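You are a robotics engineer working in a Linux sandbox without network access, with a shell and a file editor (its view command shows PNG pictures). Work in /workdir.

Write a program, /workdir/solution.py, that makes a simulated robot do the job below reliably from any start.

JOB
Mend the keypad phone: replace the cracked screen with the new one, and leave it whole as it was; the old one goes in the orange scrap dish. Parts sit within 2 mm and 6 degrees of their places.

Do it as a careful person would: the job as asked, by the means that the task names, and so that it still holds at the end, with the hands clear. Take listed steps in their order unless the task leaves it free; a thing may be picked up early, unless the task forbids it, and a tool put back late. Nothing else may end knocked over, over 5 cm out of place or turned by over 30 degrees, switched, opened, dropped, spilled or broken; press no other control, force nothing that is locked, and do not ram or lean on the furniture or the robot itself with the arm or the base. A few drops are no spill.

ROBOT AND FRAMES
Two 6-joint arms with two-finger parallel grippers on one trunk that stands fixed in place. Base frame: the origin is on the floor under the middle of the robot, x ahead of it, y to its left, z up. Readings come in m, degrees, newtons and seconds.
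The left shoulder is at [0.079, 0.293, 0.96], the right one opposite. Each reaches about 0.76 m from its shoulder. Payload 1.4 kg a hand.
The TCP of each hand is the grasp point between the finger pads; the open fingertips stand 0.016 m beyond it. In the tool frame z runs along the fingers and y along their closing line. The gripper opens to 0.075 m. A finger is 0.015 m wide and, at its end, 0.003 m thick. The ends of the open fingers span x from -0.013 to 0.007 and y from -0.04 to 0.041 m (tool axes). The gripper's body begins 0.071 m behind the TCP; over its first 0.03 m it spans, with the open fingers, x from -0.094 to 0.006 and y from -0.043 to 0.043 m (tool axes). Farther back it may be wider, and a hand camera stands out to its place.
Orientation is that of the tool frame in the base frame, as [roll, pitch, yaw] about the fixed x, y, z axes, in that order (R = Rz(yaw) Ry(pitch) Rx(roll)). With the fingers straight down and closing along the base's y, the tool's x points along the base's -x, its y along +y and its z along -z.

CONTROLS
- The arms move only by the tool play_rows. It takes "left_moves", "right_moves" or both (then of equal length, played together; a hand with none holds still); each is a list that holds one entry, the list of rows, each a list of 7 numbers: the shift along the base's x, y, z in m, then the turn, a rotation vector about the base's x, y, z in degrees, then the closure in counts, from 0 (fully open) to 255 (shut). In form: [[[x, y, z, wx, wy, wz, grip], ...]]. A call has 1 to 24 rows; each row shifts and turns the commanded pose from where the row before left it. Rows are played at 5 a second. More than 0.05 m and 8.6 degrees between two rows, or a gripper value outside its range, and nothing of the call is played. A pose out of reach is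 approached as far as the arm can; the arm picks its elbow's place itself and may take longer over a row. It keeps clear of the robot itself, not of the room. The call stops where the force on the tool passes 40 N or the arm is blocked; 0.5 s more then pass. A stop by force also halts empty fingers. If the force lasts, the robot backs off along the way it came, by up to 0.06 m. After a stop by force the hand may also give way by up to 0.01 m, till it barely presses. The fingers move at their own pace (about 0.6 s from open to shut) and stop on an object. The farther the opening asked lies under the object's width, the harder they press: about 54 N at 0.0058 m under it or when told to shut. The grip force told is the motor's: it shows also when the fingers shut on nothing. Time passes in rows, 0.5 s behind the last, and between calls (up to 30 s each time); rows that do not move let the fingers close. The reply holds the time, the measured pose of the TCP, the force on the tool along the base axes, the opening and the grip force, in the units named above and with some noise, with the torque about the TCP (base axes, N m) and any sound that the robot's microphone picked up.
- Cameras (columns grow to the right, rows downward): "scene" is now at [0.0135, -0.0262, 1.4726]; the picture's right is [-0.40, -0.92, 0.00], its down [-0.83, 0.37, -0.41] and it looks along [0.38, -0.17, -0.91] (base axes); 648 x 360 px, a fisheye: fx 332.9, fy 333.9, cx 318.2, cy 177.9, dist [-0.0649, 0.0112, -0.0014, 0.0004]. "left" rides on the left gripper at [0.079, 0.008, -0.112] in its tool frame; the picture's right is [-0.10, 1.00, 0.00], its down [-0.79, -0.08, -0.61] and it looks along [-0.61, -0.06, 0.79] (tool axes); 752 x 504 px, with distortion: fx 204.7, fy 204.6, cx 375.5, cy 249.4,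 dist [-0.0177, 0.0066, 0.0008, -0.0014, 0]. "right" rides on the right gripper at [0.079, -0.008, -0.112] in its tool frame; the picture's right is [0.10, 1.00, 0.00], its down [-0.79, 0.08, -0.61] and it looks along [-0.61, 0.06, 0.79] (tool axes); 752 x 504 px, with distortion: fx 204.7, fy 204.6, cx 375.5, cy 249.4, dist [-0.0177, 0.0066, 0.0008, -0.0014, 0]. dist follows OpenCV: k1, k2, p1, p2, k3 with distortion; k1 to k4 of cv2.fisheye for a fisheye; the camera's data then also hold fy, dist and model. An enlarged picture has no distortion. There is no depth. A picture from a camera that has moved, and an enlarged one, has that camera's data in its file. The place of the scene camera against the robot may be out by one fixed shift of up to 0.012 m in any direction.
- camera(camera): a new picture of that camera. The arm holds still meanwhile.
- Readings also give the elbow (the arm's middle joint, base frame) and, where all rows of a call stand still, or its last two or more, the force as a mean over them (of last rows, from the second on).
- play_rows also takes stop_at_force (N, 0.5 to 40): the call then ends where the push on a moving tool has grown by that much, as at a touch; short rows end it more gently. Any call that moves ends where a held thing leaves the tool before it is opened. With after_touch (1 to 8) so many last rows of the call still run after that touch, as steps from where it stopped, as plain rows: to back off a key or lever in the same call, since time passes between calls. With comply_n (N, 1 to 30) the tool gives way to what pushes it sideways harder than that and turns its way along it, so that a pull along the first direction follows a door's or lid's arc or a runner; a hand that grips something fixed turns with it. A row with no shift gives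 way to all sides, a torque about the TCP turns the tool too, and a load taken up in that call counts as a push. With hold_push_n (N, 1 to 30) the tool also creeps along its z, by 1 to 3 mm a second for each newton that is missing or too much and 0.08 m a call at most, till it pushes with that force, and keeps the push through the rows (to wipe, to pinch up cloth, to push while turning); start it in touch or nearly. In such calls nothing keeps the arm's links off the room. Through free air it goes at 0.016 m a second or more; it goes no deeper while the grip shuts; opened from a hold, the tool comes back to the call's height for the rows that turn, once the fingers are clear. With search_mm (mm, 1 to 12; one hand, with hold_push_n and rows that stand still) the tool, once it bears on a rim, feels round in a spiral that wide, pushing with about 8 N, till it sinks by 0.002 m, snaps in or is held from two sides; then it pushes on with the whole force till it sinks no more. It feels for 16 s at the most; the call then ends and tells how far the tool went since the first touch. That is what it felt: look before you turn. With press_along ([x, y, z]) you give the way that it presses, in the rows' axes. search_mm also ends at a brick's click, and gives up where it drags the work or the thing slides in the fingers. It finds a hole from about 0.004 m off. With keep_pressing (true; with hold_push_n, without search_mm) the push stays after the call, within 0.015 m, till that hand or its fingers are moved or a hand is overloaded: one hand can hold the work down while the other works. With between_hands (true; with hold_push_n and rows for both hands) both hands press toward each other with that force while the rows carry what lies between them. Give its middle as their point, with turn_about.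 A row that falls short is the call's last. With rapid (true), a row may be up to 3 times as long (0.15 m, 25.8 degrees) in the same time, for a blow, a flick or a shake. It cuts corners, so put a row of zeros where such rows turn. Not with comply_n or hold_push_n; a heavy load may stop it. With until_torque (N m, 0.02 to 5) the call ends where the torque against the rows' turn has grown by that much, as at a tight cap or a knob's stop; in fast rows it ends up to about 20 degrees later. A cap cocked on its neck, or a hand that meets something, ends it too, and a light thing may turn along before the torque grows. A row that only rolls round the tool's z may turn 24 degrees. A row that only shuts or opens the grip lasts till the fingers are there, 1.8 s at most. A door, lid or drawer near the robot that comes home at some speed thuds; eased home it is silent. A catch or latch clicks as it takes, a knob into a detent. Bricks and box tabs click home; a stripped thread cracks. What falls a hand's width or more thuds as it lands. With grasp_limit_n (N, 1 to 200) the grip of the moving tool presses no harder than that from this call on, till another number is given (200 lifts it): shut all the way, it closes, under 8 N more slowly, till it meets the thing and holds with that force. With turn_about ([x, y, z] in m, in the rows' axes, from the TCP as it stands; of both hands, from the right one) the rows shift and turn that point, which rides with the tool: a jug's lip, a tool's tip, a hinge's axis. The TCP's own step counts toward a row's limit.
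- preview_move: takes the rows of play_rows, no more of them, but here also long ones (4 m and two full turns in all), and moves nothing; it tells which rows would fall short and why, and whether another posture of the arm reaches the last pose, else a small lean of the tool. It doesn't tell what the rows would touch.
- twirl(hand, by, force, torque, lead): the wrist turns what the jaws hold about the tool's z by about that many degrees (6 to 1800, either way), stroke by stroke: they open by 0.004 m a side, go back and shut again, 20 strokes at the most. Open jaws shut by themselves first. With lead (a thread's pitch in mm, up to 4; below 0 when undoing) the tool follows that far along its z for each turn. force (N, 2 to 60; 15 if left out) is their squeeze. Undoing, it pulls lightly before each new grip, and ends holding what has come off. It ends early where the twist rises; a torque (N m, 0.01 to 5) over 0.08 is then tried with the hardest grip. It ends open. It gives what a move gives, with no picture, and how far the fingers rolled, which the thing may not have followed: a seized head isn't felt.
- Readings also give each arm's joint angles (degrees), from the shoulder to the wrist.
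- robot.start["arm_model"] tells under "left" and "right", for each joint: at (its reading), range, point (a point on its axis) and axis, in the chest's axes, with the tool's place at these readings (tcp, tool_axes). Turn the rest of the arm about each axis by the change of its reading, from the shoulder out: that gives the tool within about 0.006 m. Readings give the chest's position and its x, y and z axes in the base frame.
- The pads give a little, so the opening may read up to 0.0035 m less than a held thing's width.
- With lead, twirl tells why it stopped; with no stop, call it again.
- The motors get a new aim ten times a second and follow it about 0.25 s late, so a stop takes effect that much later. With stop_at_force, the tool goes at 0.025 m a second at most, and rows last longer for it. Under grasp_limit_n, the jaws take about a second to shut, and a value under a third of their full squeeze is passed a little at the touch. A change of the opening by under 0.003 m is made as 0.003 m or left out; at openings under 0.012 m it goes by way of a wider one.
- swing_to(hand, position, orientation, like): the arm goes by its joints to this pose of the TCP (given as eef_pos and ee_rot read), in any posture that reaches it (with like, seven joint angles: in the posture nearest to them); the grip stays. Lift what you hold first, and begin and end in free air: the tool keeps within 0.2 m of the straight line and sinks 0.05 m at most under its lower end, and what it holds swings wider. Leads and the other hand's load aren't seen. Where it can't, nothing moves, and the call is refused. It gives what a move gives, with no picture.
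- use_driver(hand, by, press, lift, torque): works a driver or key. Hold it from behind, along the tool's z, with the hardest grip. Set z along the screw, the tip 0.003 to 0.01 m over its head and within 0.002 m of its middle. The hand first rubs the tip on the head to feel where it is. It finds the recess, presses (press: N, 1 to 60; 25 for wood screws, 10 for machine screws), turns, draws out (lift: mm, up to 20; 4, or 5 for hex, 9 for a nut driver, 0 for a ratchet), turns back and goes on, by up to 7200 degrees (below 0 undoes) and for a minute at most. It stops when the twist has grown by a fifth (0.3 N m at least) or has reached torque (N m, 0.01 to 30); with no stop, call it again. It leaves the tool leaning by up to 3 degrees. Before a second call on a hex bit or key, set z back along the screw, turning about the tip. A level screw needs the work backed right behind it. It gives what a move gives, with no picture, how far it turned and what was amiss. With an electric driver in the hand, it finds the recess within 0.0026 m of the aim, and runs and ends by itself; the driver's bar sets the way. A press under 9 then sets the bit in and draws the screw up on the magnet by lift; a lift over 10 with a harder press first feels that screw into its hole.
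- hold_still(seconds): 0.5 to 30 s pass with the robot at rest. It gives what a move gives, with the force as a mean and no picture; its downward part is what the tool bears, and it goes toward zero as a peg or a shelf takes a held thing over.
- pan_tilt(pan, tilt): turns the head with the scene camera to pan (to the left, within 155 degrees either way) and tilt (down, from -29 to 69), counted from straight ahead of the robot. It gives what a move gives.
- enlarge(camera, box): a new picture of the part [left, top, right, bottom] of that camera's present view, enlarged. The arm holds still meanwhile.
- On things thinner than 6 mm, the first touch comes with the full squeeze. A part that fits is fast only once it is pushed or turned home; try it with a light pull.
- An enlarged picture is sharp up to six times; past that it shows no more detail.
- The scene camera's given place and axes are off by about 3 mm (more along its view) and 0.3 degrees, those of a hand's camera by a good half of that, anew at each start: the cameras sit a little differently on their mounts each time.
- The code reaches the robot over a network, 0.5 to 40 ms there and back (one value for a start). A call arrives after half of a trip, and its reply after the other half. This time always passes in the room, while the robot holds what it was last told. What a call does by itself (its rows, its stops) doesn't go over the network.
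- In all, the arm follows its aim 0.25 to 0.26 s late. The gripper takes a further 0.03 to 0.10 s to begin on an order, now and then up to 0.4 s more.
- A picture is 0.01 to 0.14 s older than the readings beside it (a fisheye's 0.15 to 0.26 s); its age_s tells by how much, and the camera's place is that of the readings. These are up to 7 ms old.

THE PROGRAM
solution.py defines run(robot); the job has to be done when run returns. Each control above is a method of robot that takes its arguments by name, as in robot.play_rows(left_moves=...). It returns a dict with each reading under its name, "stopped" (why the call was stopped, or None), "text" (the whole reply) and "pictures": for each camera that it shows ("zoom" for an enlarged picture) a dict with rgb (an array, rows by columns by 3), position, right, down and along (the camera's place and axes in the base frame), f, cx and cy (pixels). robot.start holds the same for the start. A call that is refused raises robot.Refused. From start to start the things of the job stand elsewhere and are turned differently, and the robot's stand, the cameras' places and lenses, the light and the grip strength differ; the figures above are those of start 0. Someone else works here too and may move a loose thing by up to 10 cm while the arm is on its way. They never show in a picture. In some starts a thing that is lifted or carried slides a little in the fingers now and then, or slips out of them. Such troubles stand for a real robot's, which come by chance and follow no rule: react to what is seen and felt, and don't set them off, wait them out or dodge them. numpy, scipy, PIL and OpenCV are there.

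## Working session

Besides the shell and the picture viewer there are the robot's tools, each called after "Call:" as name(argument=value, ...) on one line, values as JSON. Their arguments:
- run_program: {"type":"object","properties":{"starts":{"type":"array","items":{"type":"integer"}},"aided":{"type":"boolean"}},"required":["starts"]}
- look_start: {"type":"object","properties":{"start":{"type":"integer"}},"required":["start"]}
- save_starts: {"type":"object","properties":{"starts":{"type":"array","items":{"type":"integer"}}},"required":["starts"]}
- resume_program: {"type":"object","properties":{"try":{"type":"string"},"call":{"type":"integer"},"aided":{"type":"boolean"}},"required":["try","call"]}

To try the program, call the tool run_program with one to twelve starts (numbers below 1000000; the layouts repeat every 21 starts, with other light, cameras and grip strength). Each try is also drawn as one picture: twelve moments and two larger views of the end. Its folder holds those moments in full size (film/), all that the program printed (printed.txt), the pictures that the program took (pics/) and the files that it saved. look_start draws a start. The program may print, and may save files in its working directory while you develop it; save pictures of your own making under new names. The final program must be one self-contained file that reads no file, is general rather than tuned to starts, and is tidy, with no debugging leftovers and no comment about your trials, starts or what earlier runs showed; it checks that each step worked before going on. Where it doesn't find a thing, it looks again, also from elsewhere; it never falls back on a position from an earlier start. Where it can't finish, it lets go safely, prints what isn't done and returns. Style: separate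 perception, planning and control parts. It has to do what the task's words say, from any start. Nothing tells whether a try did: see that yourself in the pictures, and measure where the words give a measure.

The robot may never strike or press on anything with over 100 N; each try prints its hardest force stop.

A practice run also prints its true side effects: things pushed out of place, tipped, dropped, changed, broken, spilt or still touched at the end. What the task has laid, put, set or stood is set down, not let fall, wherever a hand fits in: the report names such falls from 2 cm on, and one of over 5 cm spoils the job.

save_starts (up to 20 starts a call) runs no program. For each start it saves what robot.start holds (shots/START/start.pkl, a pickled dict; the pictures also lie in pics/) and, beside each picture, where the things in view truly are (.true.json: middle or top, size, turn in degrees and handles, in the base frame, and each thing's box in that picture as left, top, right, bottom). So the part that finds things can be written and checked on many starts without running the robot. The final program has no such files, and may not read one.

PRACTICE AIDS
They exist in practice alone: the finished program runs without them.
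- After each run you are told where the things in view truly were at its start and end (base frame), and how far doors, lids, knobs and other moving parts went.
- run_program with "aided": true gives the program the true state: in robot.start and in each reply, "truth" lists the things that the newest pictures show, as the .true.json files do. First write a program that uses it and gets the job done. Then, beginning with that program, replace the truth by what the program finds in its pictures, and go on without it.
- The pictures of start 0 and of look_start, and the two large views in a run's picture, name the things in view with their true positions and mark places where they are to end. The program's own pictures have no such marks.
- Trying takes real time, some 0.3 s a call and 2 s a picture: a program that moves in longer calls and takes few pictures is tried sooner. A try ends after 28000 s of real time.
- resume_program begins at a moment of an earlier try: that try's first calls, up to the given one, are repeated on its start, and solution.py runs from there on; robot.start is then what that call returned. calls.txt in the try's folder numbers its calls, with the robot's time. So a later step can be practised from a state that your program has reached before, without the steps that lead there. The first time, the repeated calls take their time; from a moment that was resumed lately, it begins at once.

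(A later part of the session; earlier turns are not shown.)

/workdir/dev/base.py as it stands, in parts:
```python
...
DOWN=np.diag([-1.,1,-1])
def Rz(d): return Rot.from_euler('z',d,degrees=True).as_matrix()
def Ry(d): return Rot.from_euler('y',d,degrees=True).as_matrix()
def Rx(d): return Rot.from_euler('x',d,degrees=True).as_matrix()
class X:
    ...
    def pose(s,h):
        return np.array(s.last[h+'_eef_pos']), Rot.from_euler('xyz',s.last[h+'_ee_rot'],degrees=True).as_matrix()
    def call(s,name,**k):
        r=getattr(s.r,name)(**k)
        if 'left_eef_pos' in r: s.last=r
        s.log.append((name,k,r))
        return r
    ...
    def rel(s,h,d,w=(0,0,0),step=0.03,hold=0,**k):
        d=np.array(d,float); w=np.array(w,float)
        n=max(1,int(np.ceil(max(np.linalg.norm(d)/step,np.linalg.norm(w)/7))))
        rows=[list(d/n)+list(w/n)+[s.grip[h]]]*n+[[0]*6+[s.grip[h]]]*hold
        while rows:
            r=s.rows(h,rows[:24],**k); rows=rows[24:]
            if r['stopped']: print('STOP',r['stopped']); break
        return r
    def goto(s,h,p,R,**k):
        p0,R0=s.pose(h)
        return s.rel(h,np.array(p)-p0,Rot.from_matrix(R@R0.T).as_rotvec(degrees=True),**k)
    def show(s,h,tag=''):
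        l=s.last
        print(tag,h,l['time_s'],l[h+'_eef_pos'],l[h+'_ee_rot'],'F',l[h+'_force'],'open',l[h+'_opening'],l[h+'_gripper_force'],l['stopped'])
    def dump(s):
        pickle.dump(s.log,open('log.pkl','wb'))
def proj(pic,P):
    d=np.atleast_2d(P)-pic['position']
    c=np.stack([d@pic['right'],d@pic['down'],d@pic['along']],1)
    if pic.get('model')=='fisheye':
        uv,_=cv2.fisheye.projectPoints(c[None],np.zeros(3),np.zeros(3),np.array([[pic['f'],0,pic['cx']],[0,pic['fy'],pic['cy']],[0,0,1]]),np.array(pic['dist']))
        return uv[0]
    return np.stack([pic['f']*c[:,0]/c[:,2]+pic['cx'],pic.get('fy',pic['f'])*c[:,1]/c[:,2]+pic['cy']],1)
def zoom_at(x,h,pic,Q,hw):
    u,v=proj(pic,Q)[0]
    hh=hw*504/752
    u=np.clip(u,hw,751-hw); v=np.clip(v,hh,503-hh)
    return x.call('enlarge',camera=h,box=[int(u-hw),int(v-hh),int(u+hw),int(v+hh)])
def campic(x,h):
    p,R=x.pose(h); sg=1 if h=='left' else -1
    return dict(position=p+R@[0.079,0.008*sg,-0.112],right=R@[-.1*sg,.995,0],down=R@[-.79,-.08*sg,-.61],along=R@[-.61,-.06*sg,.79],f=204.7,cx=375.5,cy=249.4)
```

```bash
cd /workdir/runs/004_start2; cat printed.txt; ls pics/*zoom.png; cat > /workdir/dev/mont.py <<'EOF'
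import sys
from PIL import Image, ImageDraw
out=sys.argv[1]; cols=int(sys.argv[2]); fs=sys.argv[3:]
ims=[Image.open(f).convert('RGB') for f in fs]
w=max(i.width for i in ims); h=max(i.height for i in ims)
rows=(len(ims)+cols-1)//cols
W=Image.new('RGB',(w*cols,h*rows))
for i,im in enumerate(ims):
    W.paste(im,((i%cols)*w,(i//cols)*h)); ImageDraw.Draw(W).text(((i%cols)*w+4,(i//cols)*h+4),'/'.join(fs[i].split('/')[-3:]),fill=(0,255,0))
if W.width>2000: W=W.resize((2000,int(W.height*2000/W.width)),Image.LANCZOS)
W.save(out)
EOF
Z=($(ls pics/*zoom.png)); python3 /workdir/dev/mont.py /tmp/a.png 2 ${Z[@]:0:6}; python3 /workdir/dev/mont.py /tmp/b.png 2 ${Z[@]:6:6}; python3 /workdir/dev/mont.py /tmp/c.png 2 ${Z[@]:12:6}
```

```text
(array([0.3333, 0.1696, 0.8678]), 0, -15) left 8.0 [0.3348, 0.1696, 0.8688] [-179.4, -14.9, 179.9] F [-3.2, 0.2, 0.6] open 0.075 0.0 None
(array([0.3186, 0.1684, 0.8346]), 0, 0) left 9.6 [0.3173, 0.1671, 0.8309] [-179.8, -0.9, -179.8] F [6.9, -1.4, -0.3] open 0.075 0.0 None
(array([0.369 , 0.2275, 0.8346]), -70, 0) left 12.8 [0.3678, 0.2249, 0.8343] [-179.8, 0.2, 109.9] F [0.0, -0.1, -0.2] open 0.075 0.0 None
(array([0.3378, 0.1145, 0.8346]), 50, 0) left 17.3 [0.3367, 0.116, 0.8336] [179.4, 0.3, -130.2] F [2.1, -1.7, 0.1] open 0.075 0.0 None
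(array([0.372, 0.004, 0.83 ]), 0, 0) left 19.9 [0.3747, 0.0045, 0.836] [-179.5, 0.4, -179.3] F [-1.9, 2.0, -0.2] open 0.075 0.1 None
low [0.342  0.0052 0.8232]
(array([0.342 , 0.0052, 0.825 ]), 0, 20) left 21.5 [0.3403, 0.0047, 0.8211] [179.4, 19.0, 179.4] F [1.3, -2.0, 1.6] open 0.075 0.1 None
(array([0.3726, 0.0497, 0.8353]), -45, 10) left 23.9 [0.374, 0.0475, 0.836] [-179.8, 11.1, 135.0] F [-2.3, 1.1, -0.6] open 0.075 0.0 None
(array([0.4196, 0.0491, 0.8379]), -90, 0) left 26.2 [0.4187, 0.0506, 0.8378] [-180.0, -0.1, 90.5] F [-2.8, 2.1, 0.3] open 0.075 0.1 None
low [0.422  0.1064 0.8213]
(array([0.422 , 0.1064, 0.825 ]), -90, 30) left 28.2 [0.4198, 0.1068, 0.8201] [-179.9, 29.0, 89.8] F [2.1, -1.4, -0.2] open 0.075 0.1 None
(array([0.4608, 0.0465, 0.8353]), -130, 10) left 30.6 [0.4648, 0.0459, 0.8428] [179.3, 11.1, 50.0] F [-1.8, 2.2, 0.5] open 0.075 0.0 None
(array([0.3919, 0.0504, 0.8458]), -60, 0) left 33.7 [0.3909, 0.051, 0.8403] [-179.0, -0.6, 119.8] F [1.0, -0.8, -0.5] open 0.075 0.0 None
 left 36.5 [0.3482, 0.098, 0.8993] [179.5, -0.3, 179.7] F [6.2, -3.9, -0.2] open 0.075 0.1 None
zero left 37.2 [0.3484, 0.0979, 0.8989] [179.6, -0.3, 179.7] F [1.5, -0.7, 0.0] open 0.075 0.0 None
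zero left 38.0 [0.3484, 0.098, 0.8989] [179.6, -0.3, 179.7] F [2.2, -1.2, 0.2] open 0.075 0.1 None
zero left 38.7 [0.3484, 0.098, 0.8989] [179.6, -0.3, 179.7] F [2.2, -0.3, 0.5] open 0.075 0.0 None
[0.001, 0, 0] left 39.4 [0.3482, 0.0979, 0.8988] [179.5, -0.4, 179.8] F [0.0, -0.3, -0.4] open 0.075 0.1 None
[0.001, 0, 0] left 40.1 [0.3495, 0.0976, 0.8997] [179.7, -0.2, 179.8] F [-0.4, 1.1, -1.7] open 0.075 0.1 None
[0.001, 0, 0] left 40.9 [0.3511, 0.0976, 0.901] [179.8, 0.0, 179.9] F [-1.0, 0.8, 0.2] open 0.075 0.0 None
[0.001, 0, 0] left 41.6 [0.3532, 0.0972, 0.9024] [179.9, 0.3, 179.9] F [-1.6, 0.0, 1.6] open 0.075 0.0 None
[0.001, 0, 0] left 42.3 [0.3536, 0.098, 0.9024] [179.9, 0.3, -180.0] F [-2.5, 0.4, -0.1] open 0.075 0.1 None
[0.001, 0, 0] left 43.1 [0.3549, 0.0988, 0.9024] [179.9, 0.3, -180.0] F [-3.0, 1.4, -1.1] open 0.075 0.1 None
[-0.001, 0, 0] left 43.8 [0.3554, 0.0979, 0.9032] [-180.0, 0.5, 180.0] F [2.5, -1.8, -0.2] open 0.075 0.1 None
[-0.001, 0, 0] left 44.5 [0.3544, 0.098, 0.9027] [179.9, 0.3, -180.0] F [1.2, -1.0, 0.1] open 0.075 0.1 None
[-0.001, 0, 0] left 45.3 [0.3543, 0.098, 0.9027] [179.9, 0.3, -180.0] F [0.8, -0.4, 0.2] open 0.075 0.0 None
[-0.001, 0, 0] left 46.0 [0.3526, 0.0986, 0.9015] [179.8, 0.0, 179.9] F [1.7, -1.1, -0.3] open 0.075 0.0 None
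[-0.001, 0, 0] left 46.7 [0.3512, 0.0985, 0.9008] [179.7, -0.2, 179.9] F [2.4, -0.8, -0.5] open 0.075 0.0 None
[-0.001, 0, 0] left 47.5 [0.3504, 0.0991, 0.9011] [179.6, -0.3, 179.9] F [2.5, -1.4, 0.0] open 0.075 0.3 None
[0, 0.001, 0] left 48.2 [0.3495, 0.0996, 0.9008] [179.6, -0.3, 179.9] F [2.5, -0.9, 0.9] open 0.075 0.0 None
[0, 0.001, 0] left 48.9 [0.3497, 0.1015, 0.9006] [179.6, -0.3, -179.9] F [3.4, -2.7, 2.1] open 0.075 0.0 None
[0, 0.001, 0] left 49.6 [0.3491, 0.1015, 0.9007] [179.5, -0.4, -180.0] F [1.4, -1.1, -0.3] open 0.075 0.2 None
[0, 0.001, 0] left 50.4 [0.3489, 0.1022, 0.9005] [179.5, -0.5, -180.0] F [-2.7, 0.1, -1.3] open 0.075 0.0 None
[0, 0.001, 0] left 51.1 [0.3494, 0.1026, 0.9009] [179.6, -0.3, -179.9] F [2.1, -1.8, 0.6] open 0.075 0.0 None
[0, 0.001, 0] left 51.8 [0.3485, 0.103, 0.9013] [179.6, -0.2, 179.9] F [7.3, -4.0, 0.5] open 0.075 0.1 None
[0, -0.001, 0] left 52.6 [0.3482, 0.1038, 0.901] [179.5, -0.4, 180.0] F [1.1, -0.7, -1.3] open 0.075 0.0 None
[0, -0.001, 0] left 53.3 [0.3481, 0.1035, 0.9009] [179.5, -0.4, 179.9] F [-0.7, 0.5, -0.6] open 0.075 0.2 None
[0, -0.001, 0] left 54.0 [0.3491, 0.1022, 0.9019] [179.6, -0.2, 179.9] F [-1.5, 0.7, 0.3] open 0.075 0.0 None
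[0, -0.001, 0] left 54.8 [0.3491, 0.1022, 0.9019] [179.6, -0.2, 179.9] F [-1.0, -0.1, -0.3] open 0.075 0.1 None
[0, -0.001, 0] left 55.5 [0.3498, 0.1021, 0.9023] [179.7, -0.1, -179.9] F [-5.0, 3.1, -2.0] open 0.075 0.0 None
[0, -0.001, 0] left 56.2 [0.3501, 0.1001, 0.9032] [179.8, 0.1, 180.0] F [-1.6, 0.8, -0.9] open 0.075 0.0 None
[0, 0, 0.001] left 56.9 [0.3501, 0.1002, 0.9034] [179.8, 0.1, 180.0] F [-1.8, 0.3, 0.0] open 0.075 0.1 None
[0, 0, 0.001] left 57.7 [0.3502, 0.1002, 0.9034] [179.8, 0.1, 180.0] F [-1.8, 1.6, -1.0] open 0.075 0.2 None
[0, 0, 0.001] left 58.4 [0.3502, 0.1002, 0.9034] [179.8, 0.1, 180.0] F [-1.4, 1.3, -1.1] open 0.075 0.0 None
[0, 0, 0.001] left 59.1 [0.3507, 0.0991, 0.9054] [179.9, 0.2, 180.0] F [-1.3, 1.0, -0.5] open 0.075 0.0 None
[0, 0, 0.001] left 59.9 [0.3507, 0.099, 0.9062] [179.9, 0.2, 180.0] F [-1.2, 1.7, -0.4] open 0.075 0.1 None
[0, 0, 0.001] left 60.6 [0.3508, 0.0989, 0.9071] [179.9, 0.2, 180.0] F [-1.2, 1.2, -0.7] open 0.075 0.0 None
[0, 0, -0.001] left 61.3 [0.351, 0.0983, 0.9068] [179.9, 0.3, 180.0] F [1.1, 0.8, 0.4] open 0.075 0.1 None
[0, 0, -0.001] left 62.0 [0.35, 0.0988, 0.9057] [179.8, 0.1, -180.0] F [0.5, 0.0, 0.7] open 0.075 0.2 None
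[0, 0, -0.001] left 62.8 [0.3503, 0.099, 0.9055] [179.8, 0.1, -180.0] F [-2.1, 1.3, 0.4] open 0.075 0.0 None
[0, 0, -0.001] left 63.5 [0.3508, 0.0987, 0.9055] [179.9, 0.3, 180.0] F [-0.4, -0.4, 0.1] open 0.075 0.1 None
[0, 0, -0.001] left 64.2 [0.3501, 0.0992, 0.9044] [179.8, 0.1, -180.0] F [1.1, -0.6, -0.6] open 0.075 0.0 None
[0, 0, -0.001] left 65.0 [0.35, 0.0992, 0.9044] [179.8, 0.1, -180.0] F [-0.2, 0.0, 0.5] open 0.075 0.1 None
(array([ 0.4196, -0.0491,  0.8379]), 90, 0) right 70.6 [0.4155, -0.0544, 0.8414] [179.8, 0.4, -90.4] F [-1.7, -2.7, 0.1] open 0.075 0.0 None
low [ 0.422  -0.1092  0.8119]
(array([ 0.422 , -0.1092,  0.825 ]), 90, 35) right 72.6 [0.4231, -0.1073, 0.8204] [179.6, 34.3, -90.1] F [1.4, 0.2, -0.9] open 0.075 0.0 None
low [ 0.3671 -0.0553  0.8232]
(array([ 0.3671, -0.0553,  0.825 ]), 45, 20) right 75.0 [0.3706, -0.0527, 0.8301] [-179.8, 20.9, -134.4] F [0.2, -0.4, -0.1] open 0.075 0.1 None
pics/006_zoom.png
pics/007_zoom.png
pics/009_zoom.png
pics/011_zoom.png
pics/014_zoom.png
pics/016_zoom.png
pics/019_zoom.png
pics/021_zoom.png
pics/023_zoom.png
pics/026_zoom.png
pics/028_zoom.png
pics/030_zoom.png
pics/033_zoom.png
pics/083_zoom.png
pics/085_zoom.png
pics/087_zoom.png
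```

View /tmp/a.png

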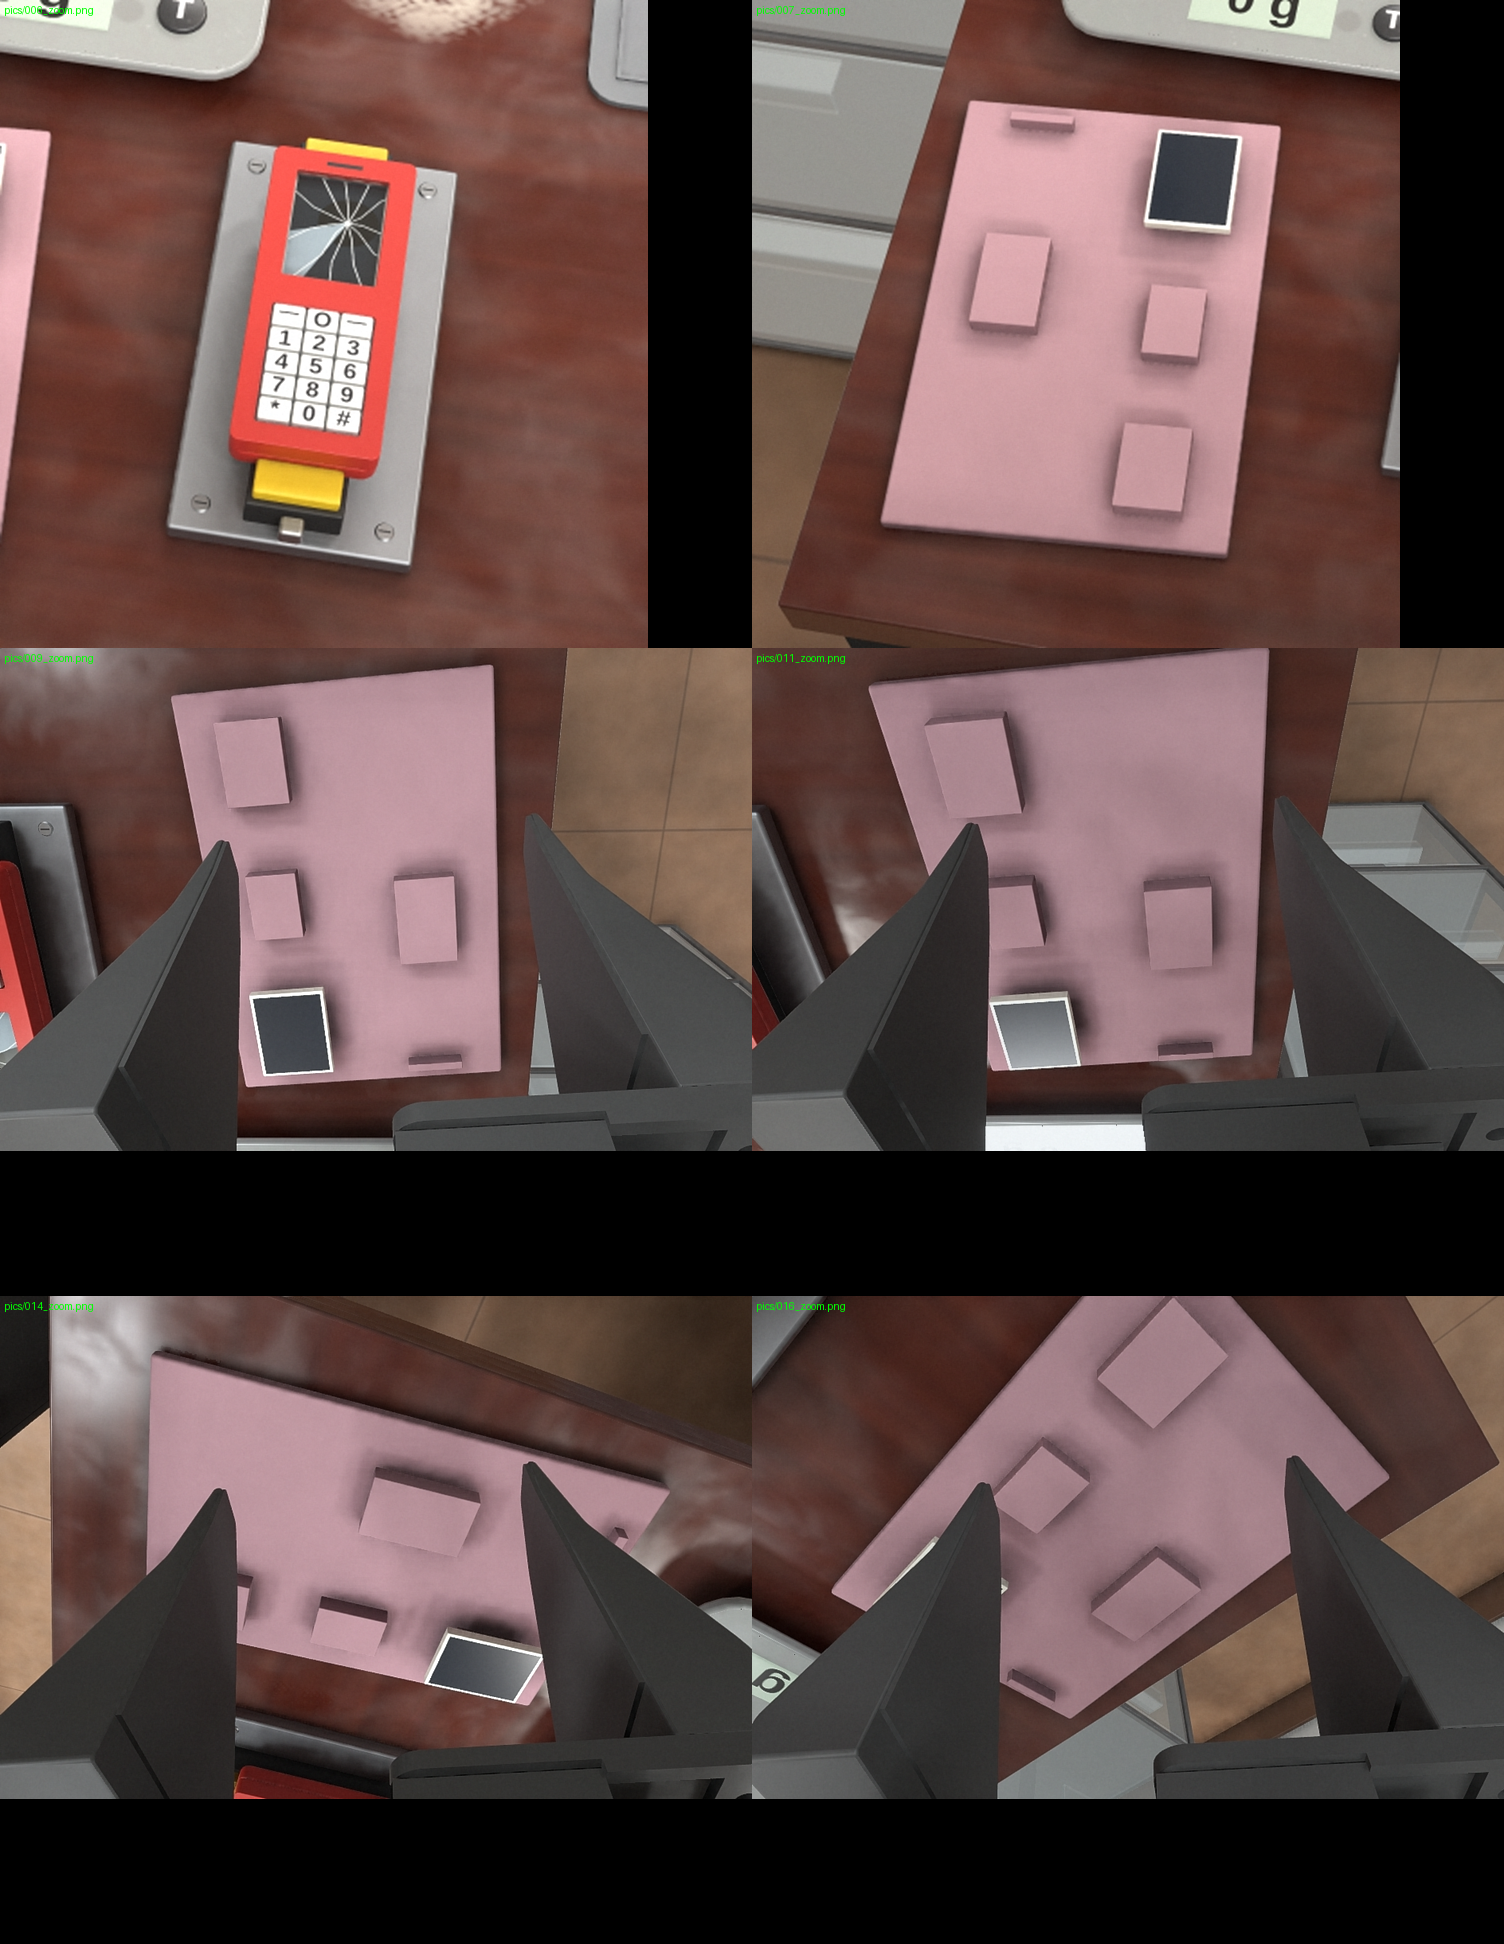

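View /tmp/b.png

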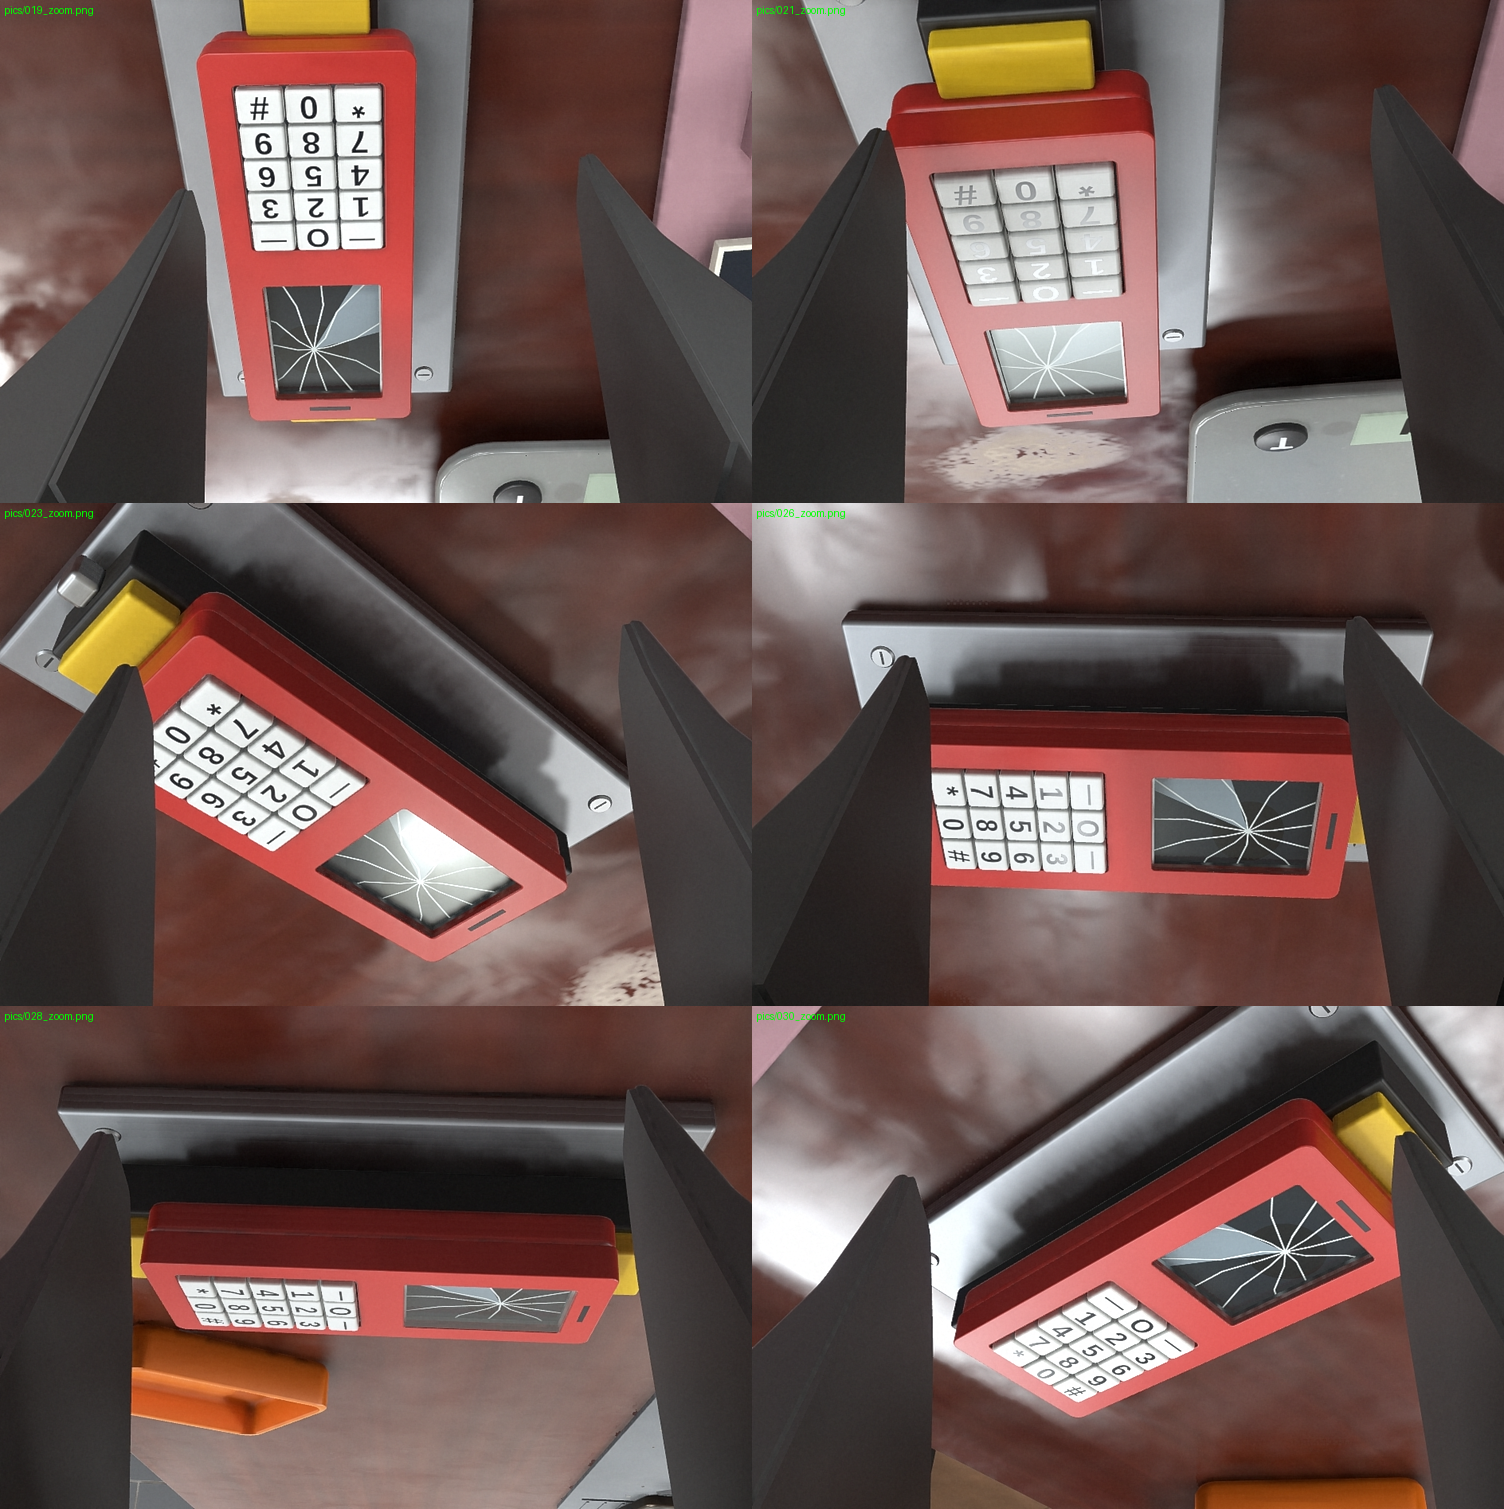

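View /tmp/c.png

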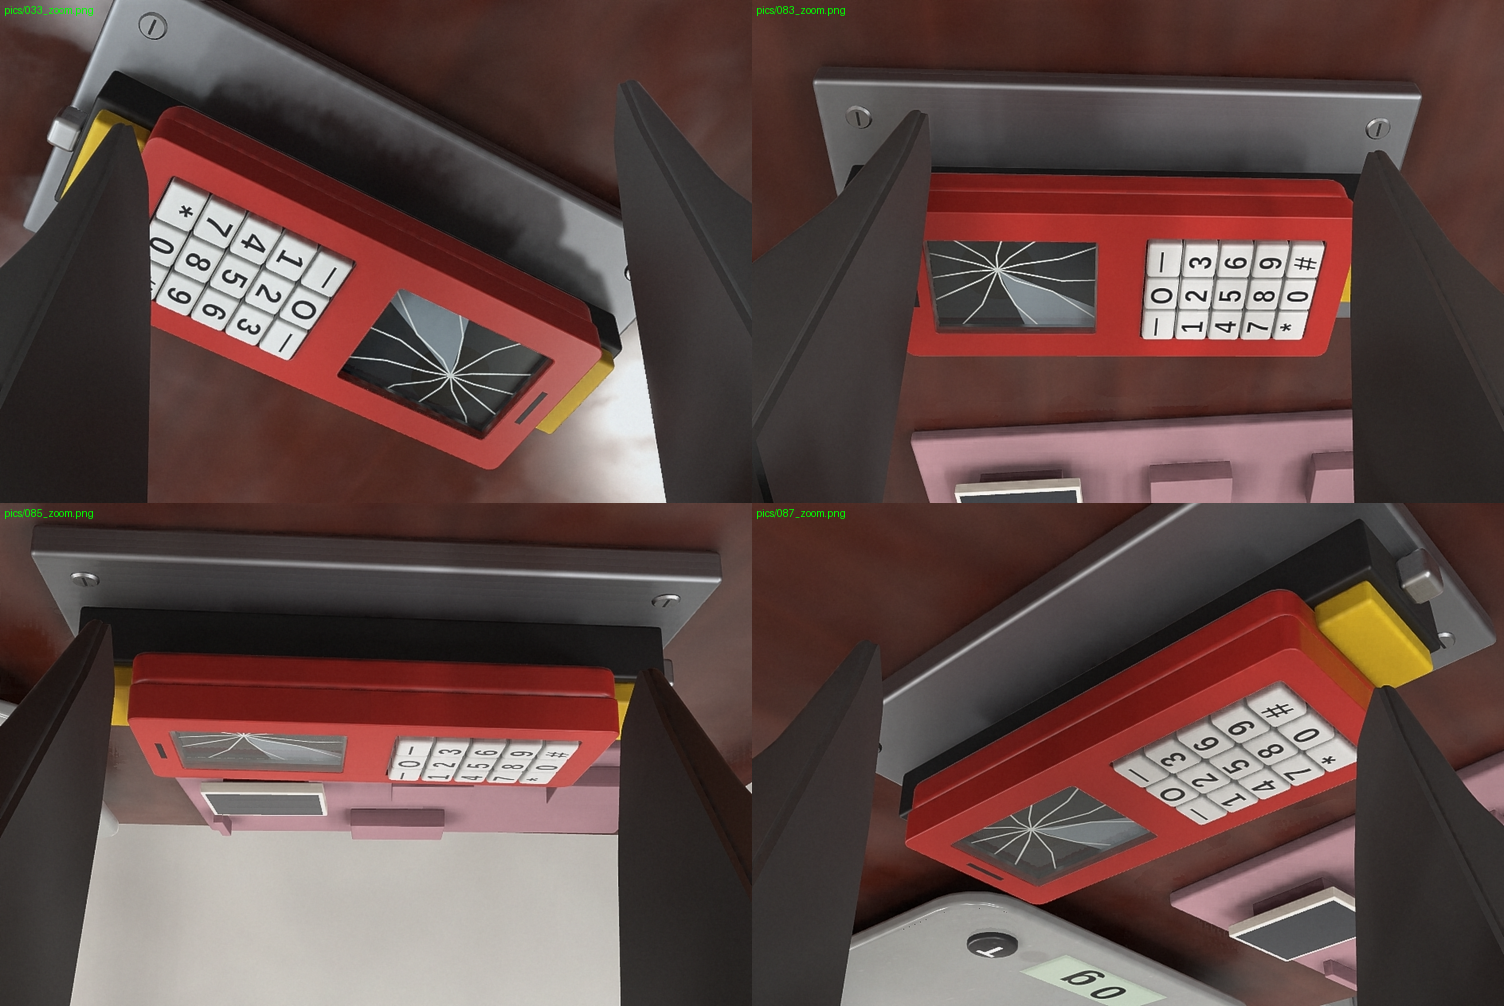

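```bash
cd /workdir; cat > dev/ortho.py <<'EOF'
import sys; sys.path.insert(0,'/workdir/dev')
from base import *
def loadpic(path):
    p=json.load(open(path.replace('.png','.json')))
    p={k:(np.array(v) if isinstance(v,list) else v) for k,v in p.items()}
    p['rgb']=cv2.imread(path)[:,:,::-1].copy(); return p
def back(pic,uv,z):
    uv=np.atleast_2d(uv).astype(float)
    d=((uv[:,:1]-pic['cx'])/pic['f'])*pic['right']+((uv[:,1:]-pic['cy'])/pic['f'])*pic['down']+pic['along']
    return pic['position']+d*((z-pic['position'][2])/d[:,2:])
if __name__=='__main__':
    pic=loadpic('runs/004_start2/pics/006_zoom.png')
    c=back(pic,[[274,146],[417,162],[379,460],[228,438]],0.7886); o=c.mean(0); print(c*1000-o*1000,o)
    for n,uv,z in [('win',[[297,170],[390,180],[378,289],[281,274]],.7886),('keys',[[274,303],[375,315],[361,435],[255,420]],.7886),
       ('plate',[[233,141],[457,173],[411,565],[167,527]],.755),('screws',[[257,164],[428,189],[384,531],[201,502]],.756),('jaw near',[[252,488],[343,500]],.778),('jaw far',[[307,138],[388,147]],.778),('black',[[243,502],[342,517]],.773),('spk',[[327,163],[363,168]],.7886)]:
        print(n,((back(pic,uv,z)-o)*1000).round(1).tolist())
    pic=loadpic('runs/004_start2/pics/007_zoom.png')
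    c=back(pic,[[217,101],[528,126],[476,553],[129,521]],0.753); o=c.mean(0); R=Rz(4); print((c-o)@R*1000,o)
    for n,uv,z in [('scr',[[407,129],[490,136],[478,228],[392,221]],.768),('small',[[400,284],[455,288],[447,355],[390,351]],.764),('key',[[371,422],[440,427],[431,511],[360,505]],.764),('frame',[[235,233],[300,238],[286,324],[218,319]],.764),('bar',[[260,112],[323,117],[322,123],[258,118]],.764)]:
        print(n,((back(pic,uv,z)-o)@R*1000).round(1).tolist())
EOF
python3 dev/ortho.py
```

```text
[[ 55.389   24.4885   0.    ]
 [ 57.3822 -23.971    0.    ]
 [-56.0876 -24.3262   0.    ]
 [-56.6836  23.8087   0.    ]] [0.4239 0.0013 0.7886]
win [[47.2, 15.5, 0.0], [48.6, -15.8, 0.0], [5.9, -16.8, 0.0], [6.0, 15.4, 0.0]]
keys [[-5.3, 16.1, 0.0], [-4.0, -16.9, 0.0], [-48.3, -17.7, 0.0], [-48.9, 16.3, 0.0]]
plate [[77.2, 39.8, -33.6], [77.6, -40.1, -33.6], [-75.1, -40.7, -33.6], [-75.5, 39.4, -33.6]]
screws [[68.5, 30.0, -32.6], [68.5, -30.7, -32.6], [-65.0, -30.6, -32.6], [-65.1, 29.7, -32.6]]
jaw near [[-67.7, 13.9, -10.6], [-66.8, -15.2, -10.6]]
jaw far [[67.7, 13.9, -10.6], [68.8, -14.0, -10.6]]
black [[-70.7, 16.0, -15.6], [-70.4, -15.8, -15.6]]
spk [[51.7, 5.9, 0.0], [51.8, -6.3, 0.0]]
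[[ 94.6536  65.9626   0.    ]
 [ 95.8052 -64.4933   0.    ]
 [-94.8239 -66.1654   0.    ]
 [-95.6349  64.696    0.    ]] [0.3952 0.1638 0.753 ]
scr [[79.3, -17.1, 15.0], [79.5, -51.0, 15.0], [36.0, -51.4, 15.0], [35.6, -17.2, 15.0]]
small [[9.8, -23.7, 11.0], [10.3, -45.4, 11.0], [-19.3, -46.0, 11.0], [-19.9, -24.0, 11.0]]
key [[-50.6, -21.1, 11.0], [-50.0, -47.3, 11.0], [-84.4, -48.5, 11.0], [-84.8, -22.0, 11.0]]
frame [[26.0, 44.6, 11.0], [26.4, 18.6, 11.0], [-12.4, 17.8, 11.0], [-13.0, 44.4, 11.0]]
bar [[83.9, 44.6, 11.0], [84.2, 18.5, 11.0], [81.2, 18.4, 11.0], [80.9, 44.9, 11.0]]
```

```bash
cd /workdir; cat dev/base.py > solution.py; cat >> solution.py <<'EOF'
def run(robot):
    x=X(robot)
    M=np.array([0.386,0.162,0.757])
    x.rel('right',[0,-0.1,0.0])
    x.goto('left',[0.32,0.17,0.81],DOWN,hold=2); x.show('left')
    for g in (0,60,92,140,200,255):
        x.grip['left']=g; x.rows('left',[[0]*6+[g]]*3); x.show('left',g)
        x.call('enlarge',camera='left',box=[376-94,250-63-10,376+94,250+63-10])
    x.call('camera',camera='left')
    x.grip['left']=0
    x.goto('left',[0.35,0.05,0.88],DOWN,hold=2); x.show('left')
    def view(h,Q,yaw,tilt,dist,hw,roll=0):
        R=Rz(yaw)@Ry(-tilt)@Rx(roll)@DOWN
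        p=Q+R@(-np.array([0.079,0.008 if h=='left' else -0.008,-0.112])-dist*np.array([-.61+0.0,-.06 if h=='left' else .06,.79]))
        x.goto(h,p,R,hold=2); x.show(h,str((p,yaw,tilt)))
        zoom_at(x,h,campic(x,h),Q,hw)
    Q=x.pose('left')[0]
    view('right',Q,90,45,0.24,63)
    x.call('camera',camera='right')
    x.goto('left',[0.35,0.05,0.88],Rz(-45)@DOWN,hold=2); x.show('left')
    zoom_at(x,'right',campic(x,'right'),Q,63)
    x.goto('left',[0.35,0.05,0.88],Rz(-90)@DOWN,hold=2); x.show('left')
    x.grip['left']=160; x.rows('left',[[0]*6+[160]]*3)
    zoom_at(x,'right',campic(x,'right'),Q,63)
    x.dump()
EOF
```

```text
(no output)
```

Call:
run_program(starts=[2])

```text
start 2: the program ran to its end; ended at 24 s after 24 calls; force stops 0; side effects: none; picture: runs/005_start2/film.png
truly, at the start (base frame, m): new screen middle [0.446, 0.132, 0.766], turned -86.0 degrees; keypad middle [0.388, 0.0, 0.786], turned -90.0 degrees; front cover middle [0.415, 0.0, 0.784], turned -90.0 degrees; cracked screen middle [0.442, 0.0, 0.783], turned -90.0 degrees; orange scrap dish top [0.334, -0.184, 0.754], turned -124.0 degrees; screen rest middle [0.386, 0.162, 0.757], turned -86.0 degrees; scrap dish middle [0.334, -0.184, 0.76], turned -124.0 degrees; kitchen scale tare button middle [0.534, 0.065, 0.769], slid to -0.0 (shut 0.0, open 0.002); kitchen scale middle [0.62, 0.12, 0.759], turned -90.0 degrees
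truly, at the end (base frame, m): new screen middle [0.446, 0.132, 0.766], turned -86.0 degrees; keypad middle [0.388, 0.0, 0.786], turned -90.0 degrees; screen frame middle [0.415, 0.0, 0.783], turned -90.0 degrees; front cover middle [0.415, 0.0, 0.784], turned -90.0 degrees; cracked screen middle [0.442, 0.0, 0.783], turned -90.0 degrees; orange scrap dish top [0.334, -0.184, 0.754], turned -124.0 degrees; screen rest middle [0.386, 0.162, 0.757], turned -86.0 degrees; scrap dish middle [0.334, -0.184, 0.76], turned -124.0 degrees; kitchen scale tare button middle [0.534, 0.065, 0.769], slid to -0.0 (shut 0.0, open 0.002); kitchen scale middle [0.62, 0.12, 0.759], turned -90.0 degrees; glue cap middle [0.704, -0.175, 0.763], turned -122.0 degrees; precision screwdriver middle [0.641, -0.317, 0.758], turned -57.0 degrees; silicone work mat middle [0.678, -0.302, 0.751], turned -90.0 degrees; glue tube middle [0.753, -0.198, 0.763], turned -123.0 degrees; tweezers middle [0.635, -0.381, 0.757], turned 22.0 degrees
truly, parts that move: kitchen scale tare button slides from 0 (shut) to 2 (open) mm: -0 at the start, -0 to -0 on the way, -0 at the end
 left 3.9 [0.3196, 0.1693, 0.8132] [-179.7, 0.0, -179.9] F [-0.3, -0.7, 1.0] open 0.075 0.1 None
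0 left 5.0 [0.3196, 0.1693, 0.8132] [-179.7, 0.0, -179.9] F [-0.5, 0.3, 0.7] open 0.075 0.0 None
60 left 6.4 [0.3187, 0.1699, 0.8123] [-179.9, 0.1, -179.9] F [-1.0, -0.1, 0.4] open 0.057 0.1 None
92 left 7.6 [0.3191, 0.1701, 0.8121] [-179.8, 0.2, -179.9] F [0.5, -0.5, 0.8] open 0.0481 0.0 None
140 left 8.9 [0.3192, 0.1703, 0.8121] [-179.8, 0.2, -179.9] F [0.5, -0.2, 1.1] open 0.034 0.0 None
200 left 10.3 [0.3192, 0.1704, 0.8121] [-179.8, 0.1, -179.9] F [-0.2, -0.5, -0.3] open 0.016 0.1 None
255 left 11.7 [0.3193, 0.1705, 0.8122] [-179.8, 0.1, -179.9] F [0.3, -0.4, -0.4] open 0.0 43.6 None
 left 13.7 [0.3506, 0.0499, 0.8782] [-180.0, 0.0, 179.8] F [-1.9, 2.0, -0.4] open 0.075 0.1 None
(array([ 0.357 , -0.0526,  0.8854]), 90, 45) right 17.6 [0.3538, -0.0557, 0.8848] [179.3, 44.6, -90.4] F [-2.1, -0.2, -0.3] open 0.075 0.1 None
 left 20.0 [0.3501, 0.0493, 0.8787] [179.8, 0.1, 135.2] F [0.8, -0.9, 1.1] open 0.075 0.1 None
 left 22.4 [0.3499, 0.0511, 0.8793] [-179.8, -0.5, 90.3] F [1.2, -1.9, -1.4] open 0.075 0.0 None
```

```bash
cd /workdir/runs/005_start2; Z=($(ls pics/*zoom.png)); python3 /workdir/dev/mont.py /tmp/a.png 2 ${Z[0]} ${Z[2]} ${Z[3]} ${Z[5]} ${Z[6]} ${Z[7]} ${Z[8]} pics/0[12]?_right.png; ls pics
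```

```text
000_left.json
000_left.png
000_right.json
000_right.png
000_scene.json
000_scene.png
005_zoom.json
005_zoom.png
007_zoom.json
007_zoom.png
009_zoom.json
009_zoom.png
011_zoom.json
011_zoom.png
014_zoom.json
014_zoom.png
016_zoom.json
016_zoom.png
017_left.json
017_left.png
021_zoom.json
021_zoom.png
022_right.json
022_right.png
024_zoom.json
024_zoom.png
028_zoom.json
028_zoom.png
```

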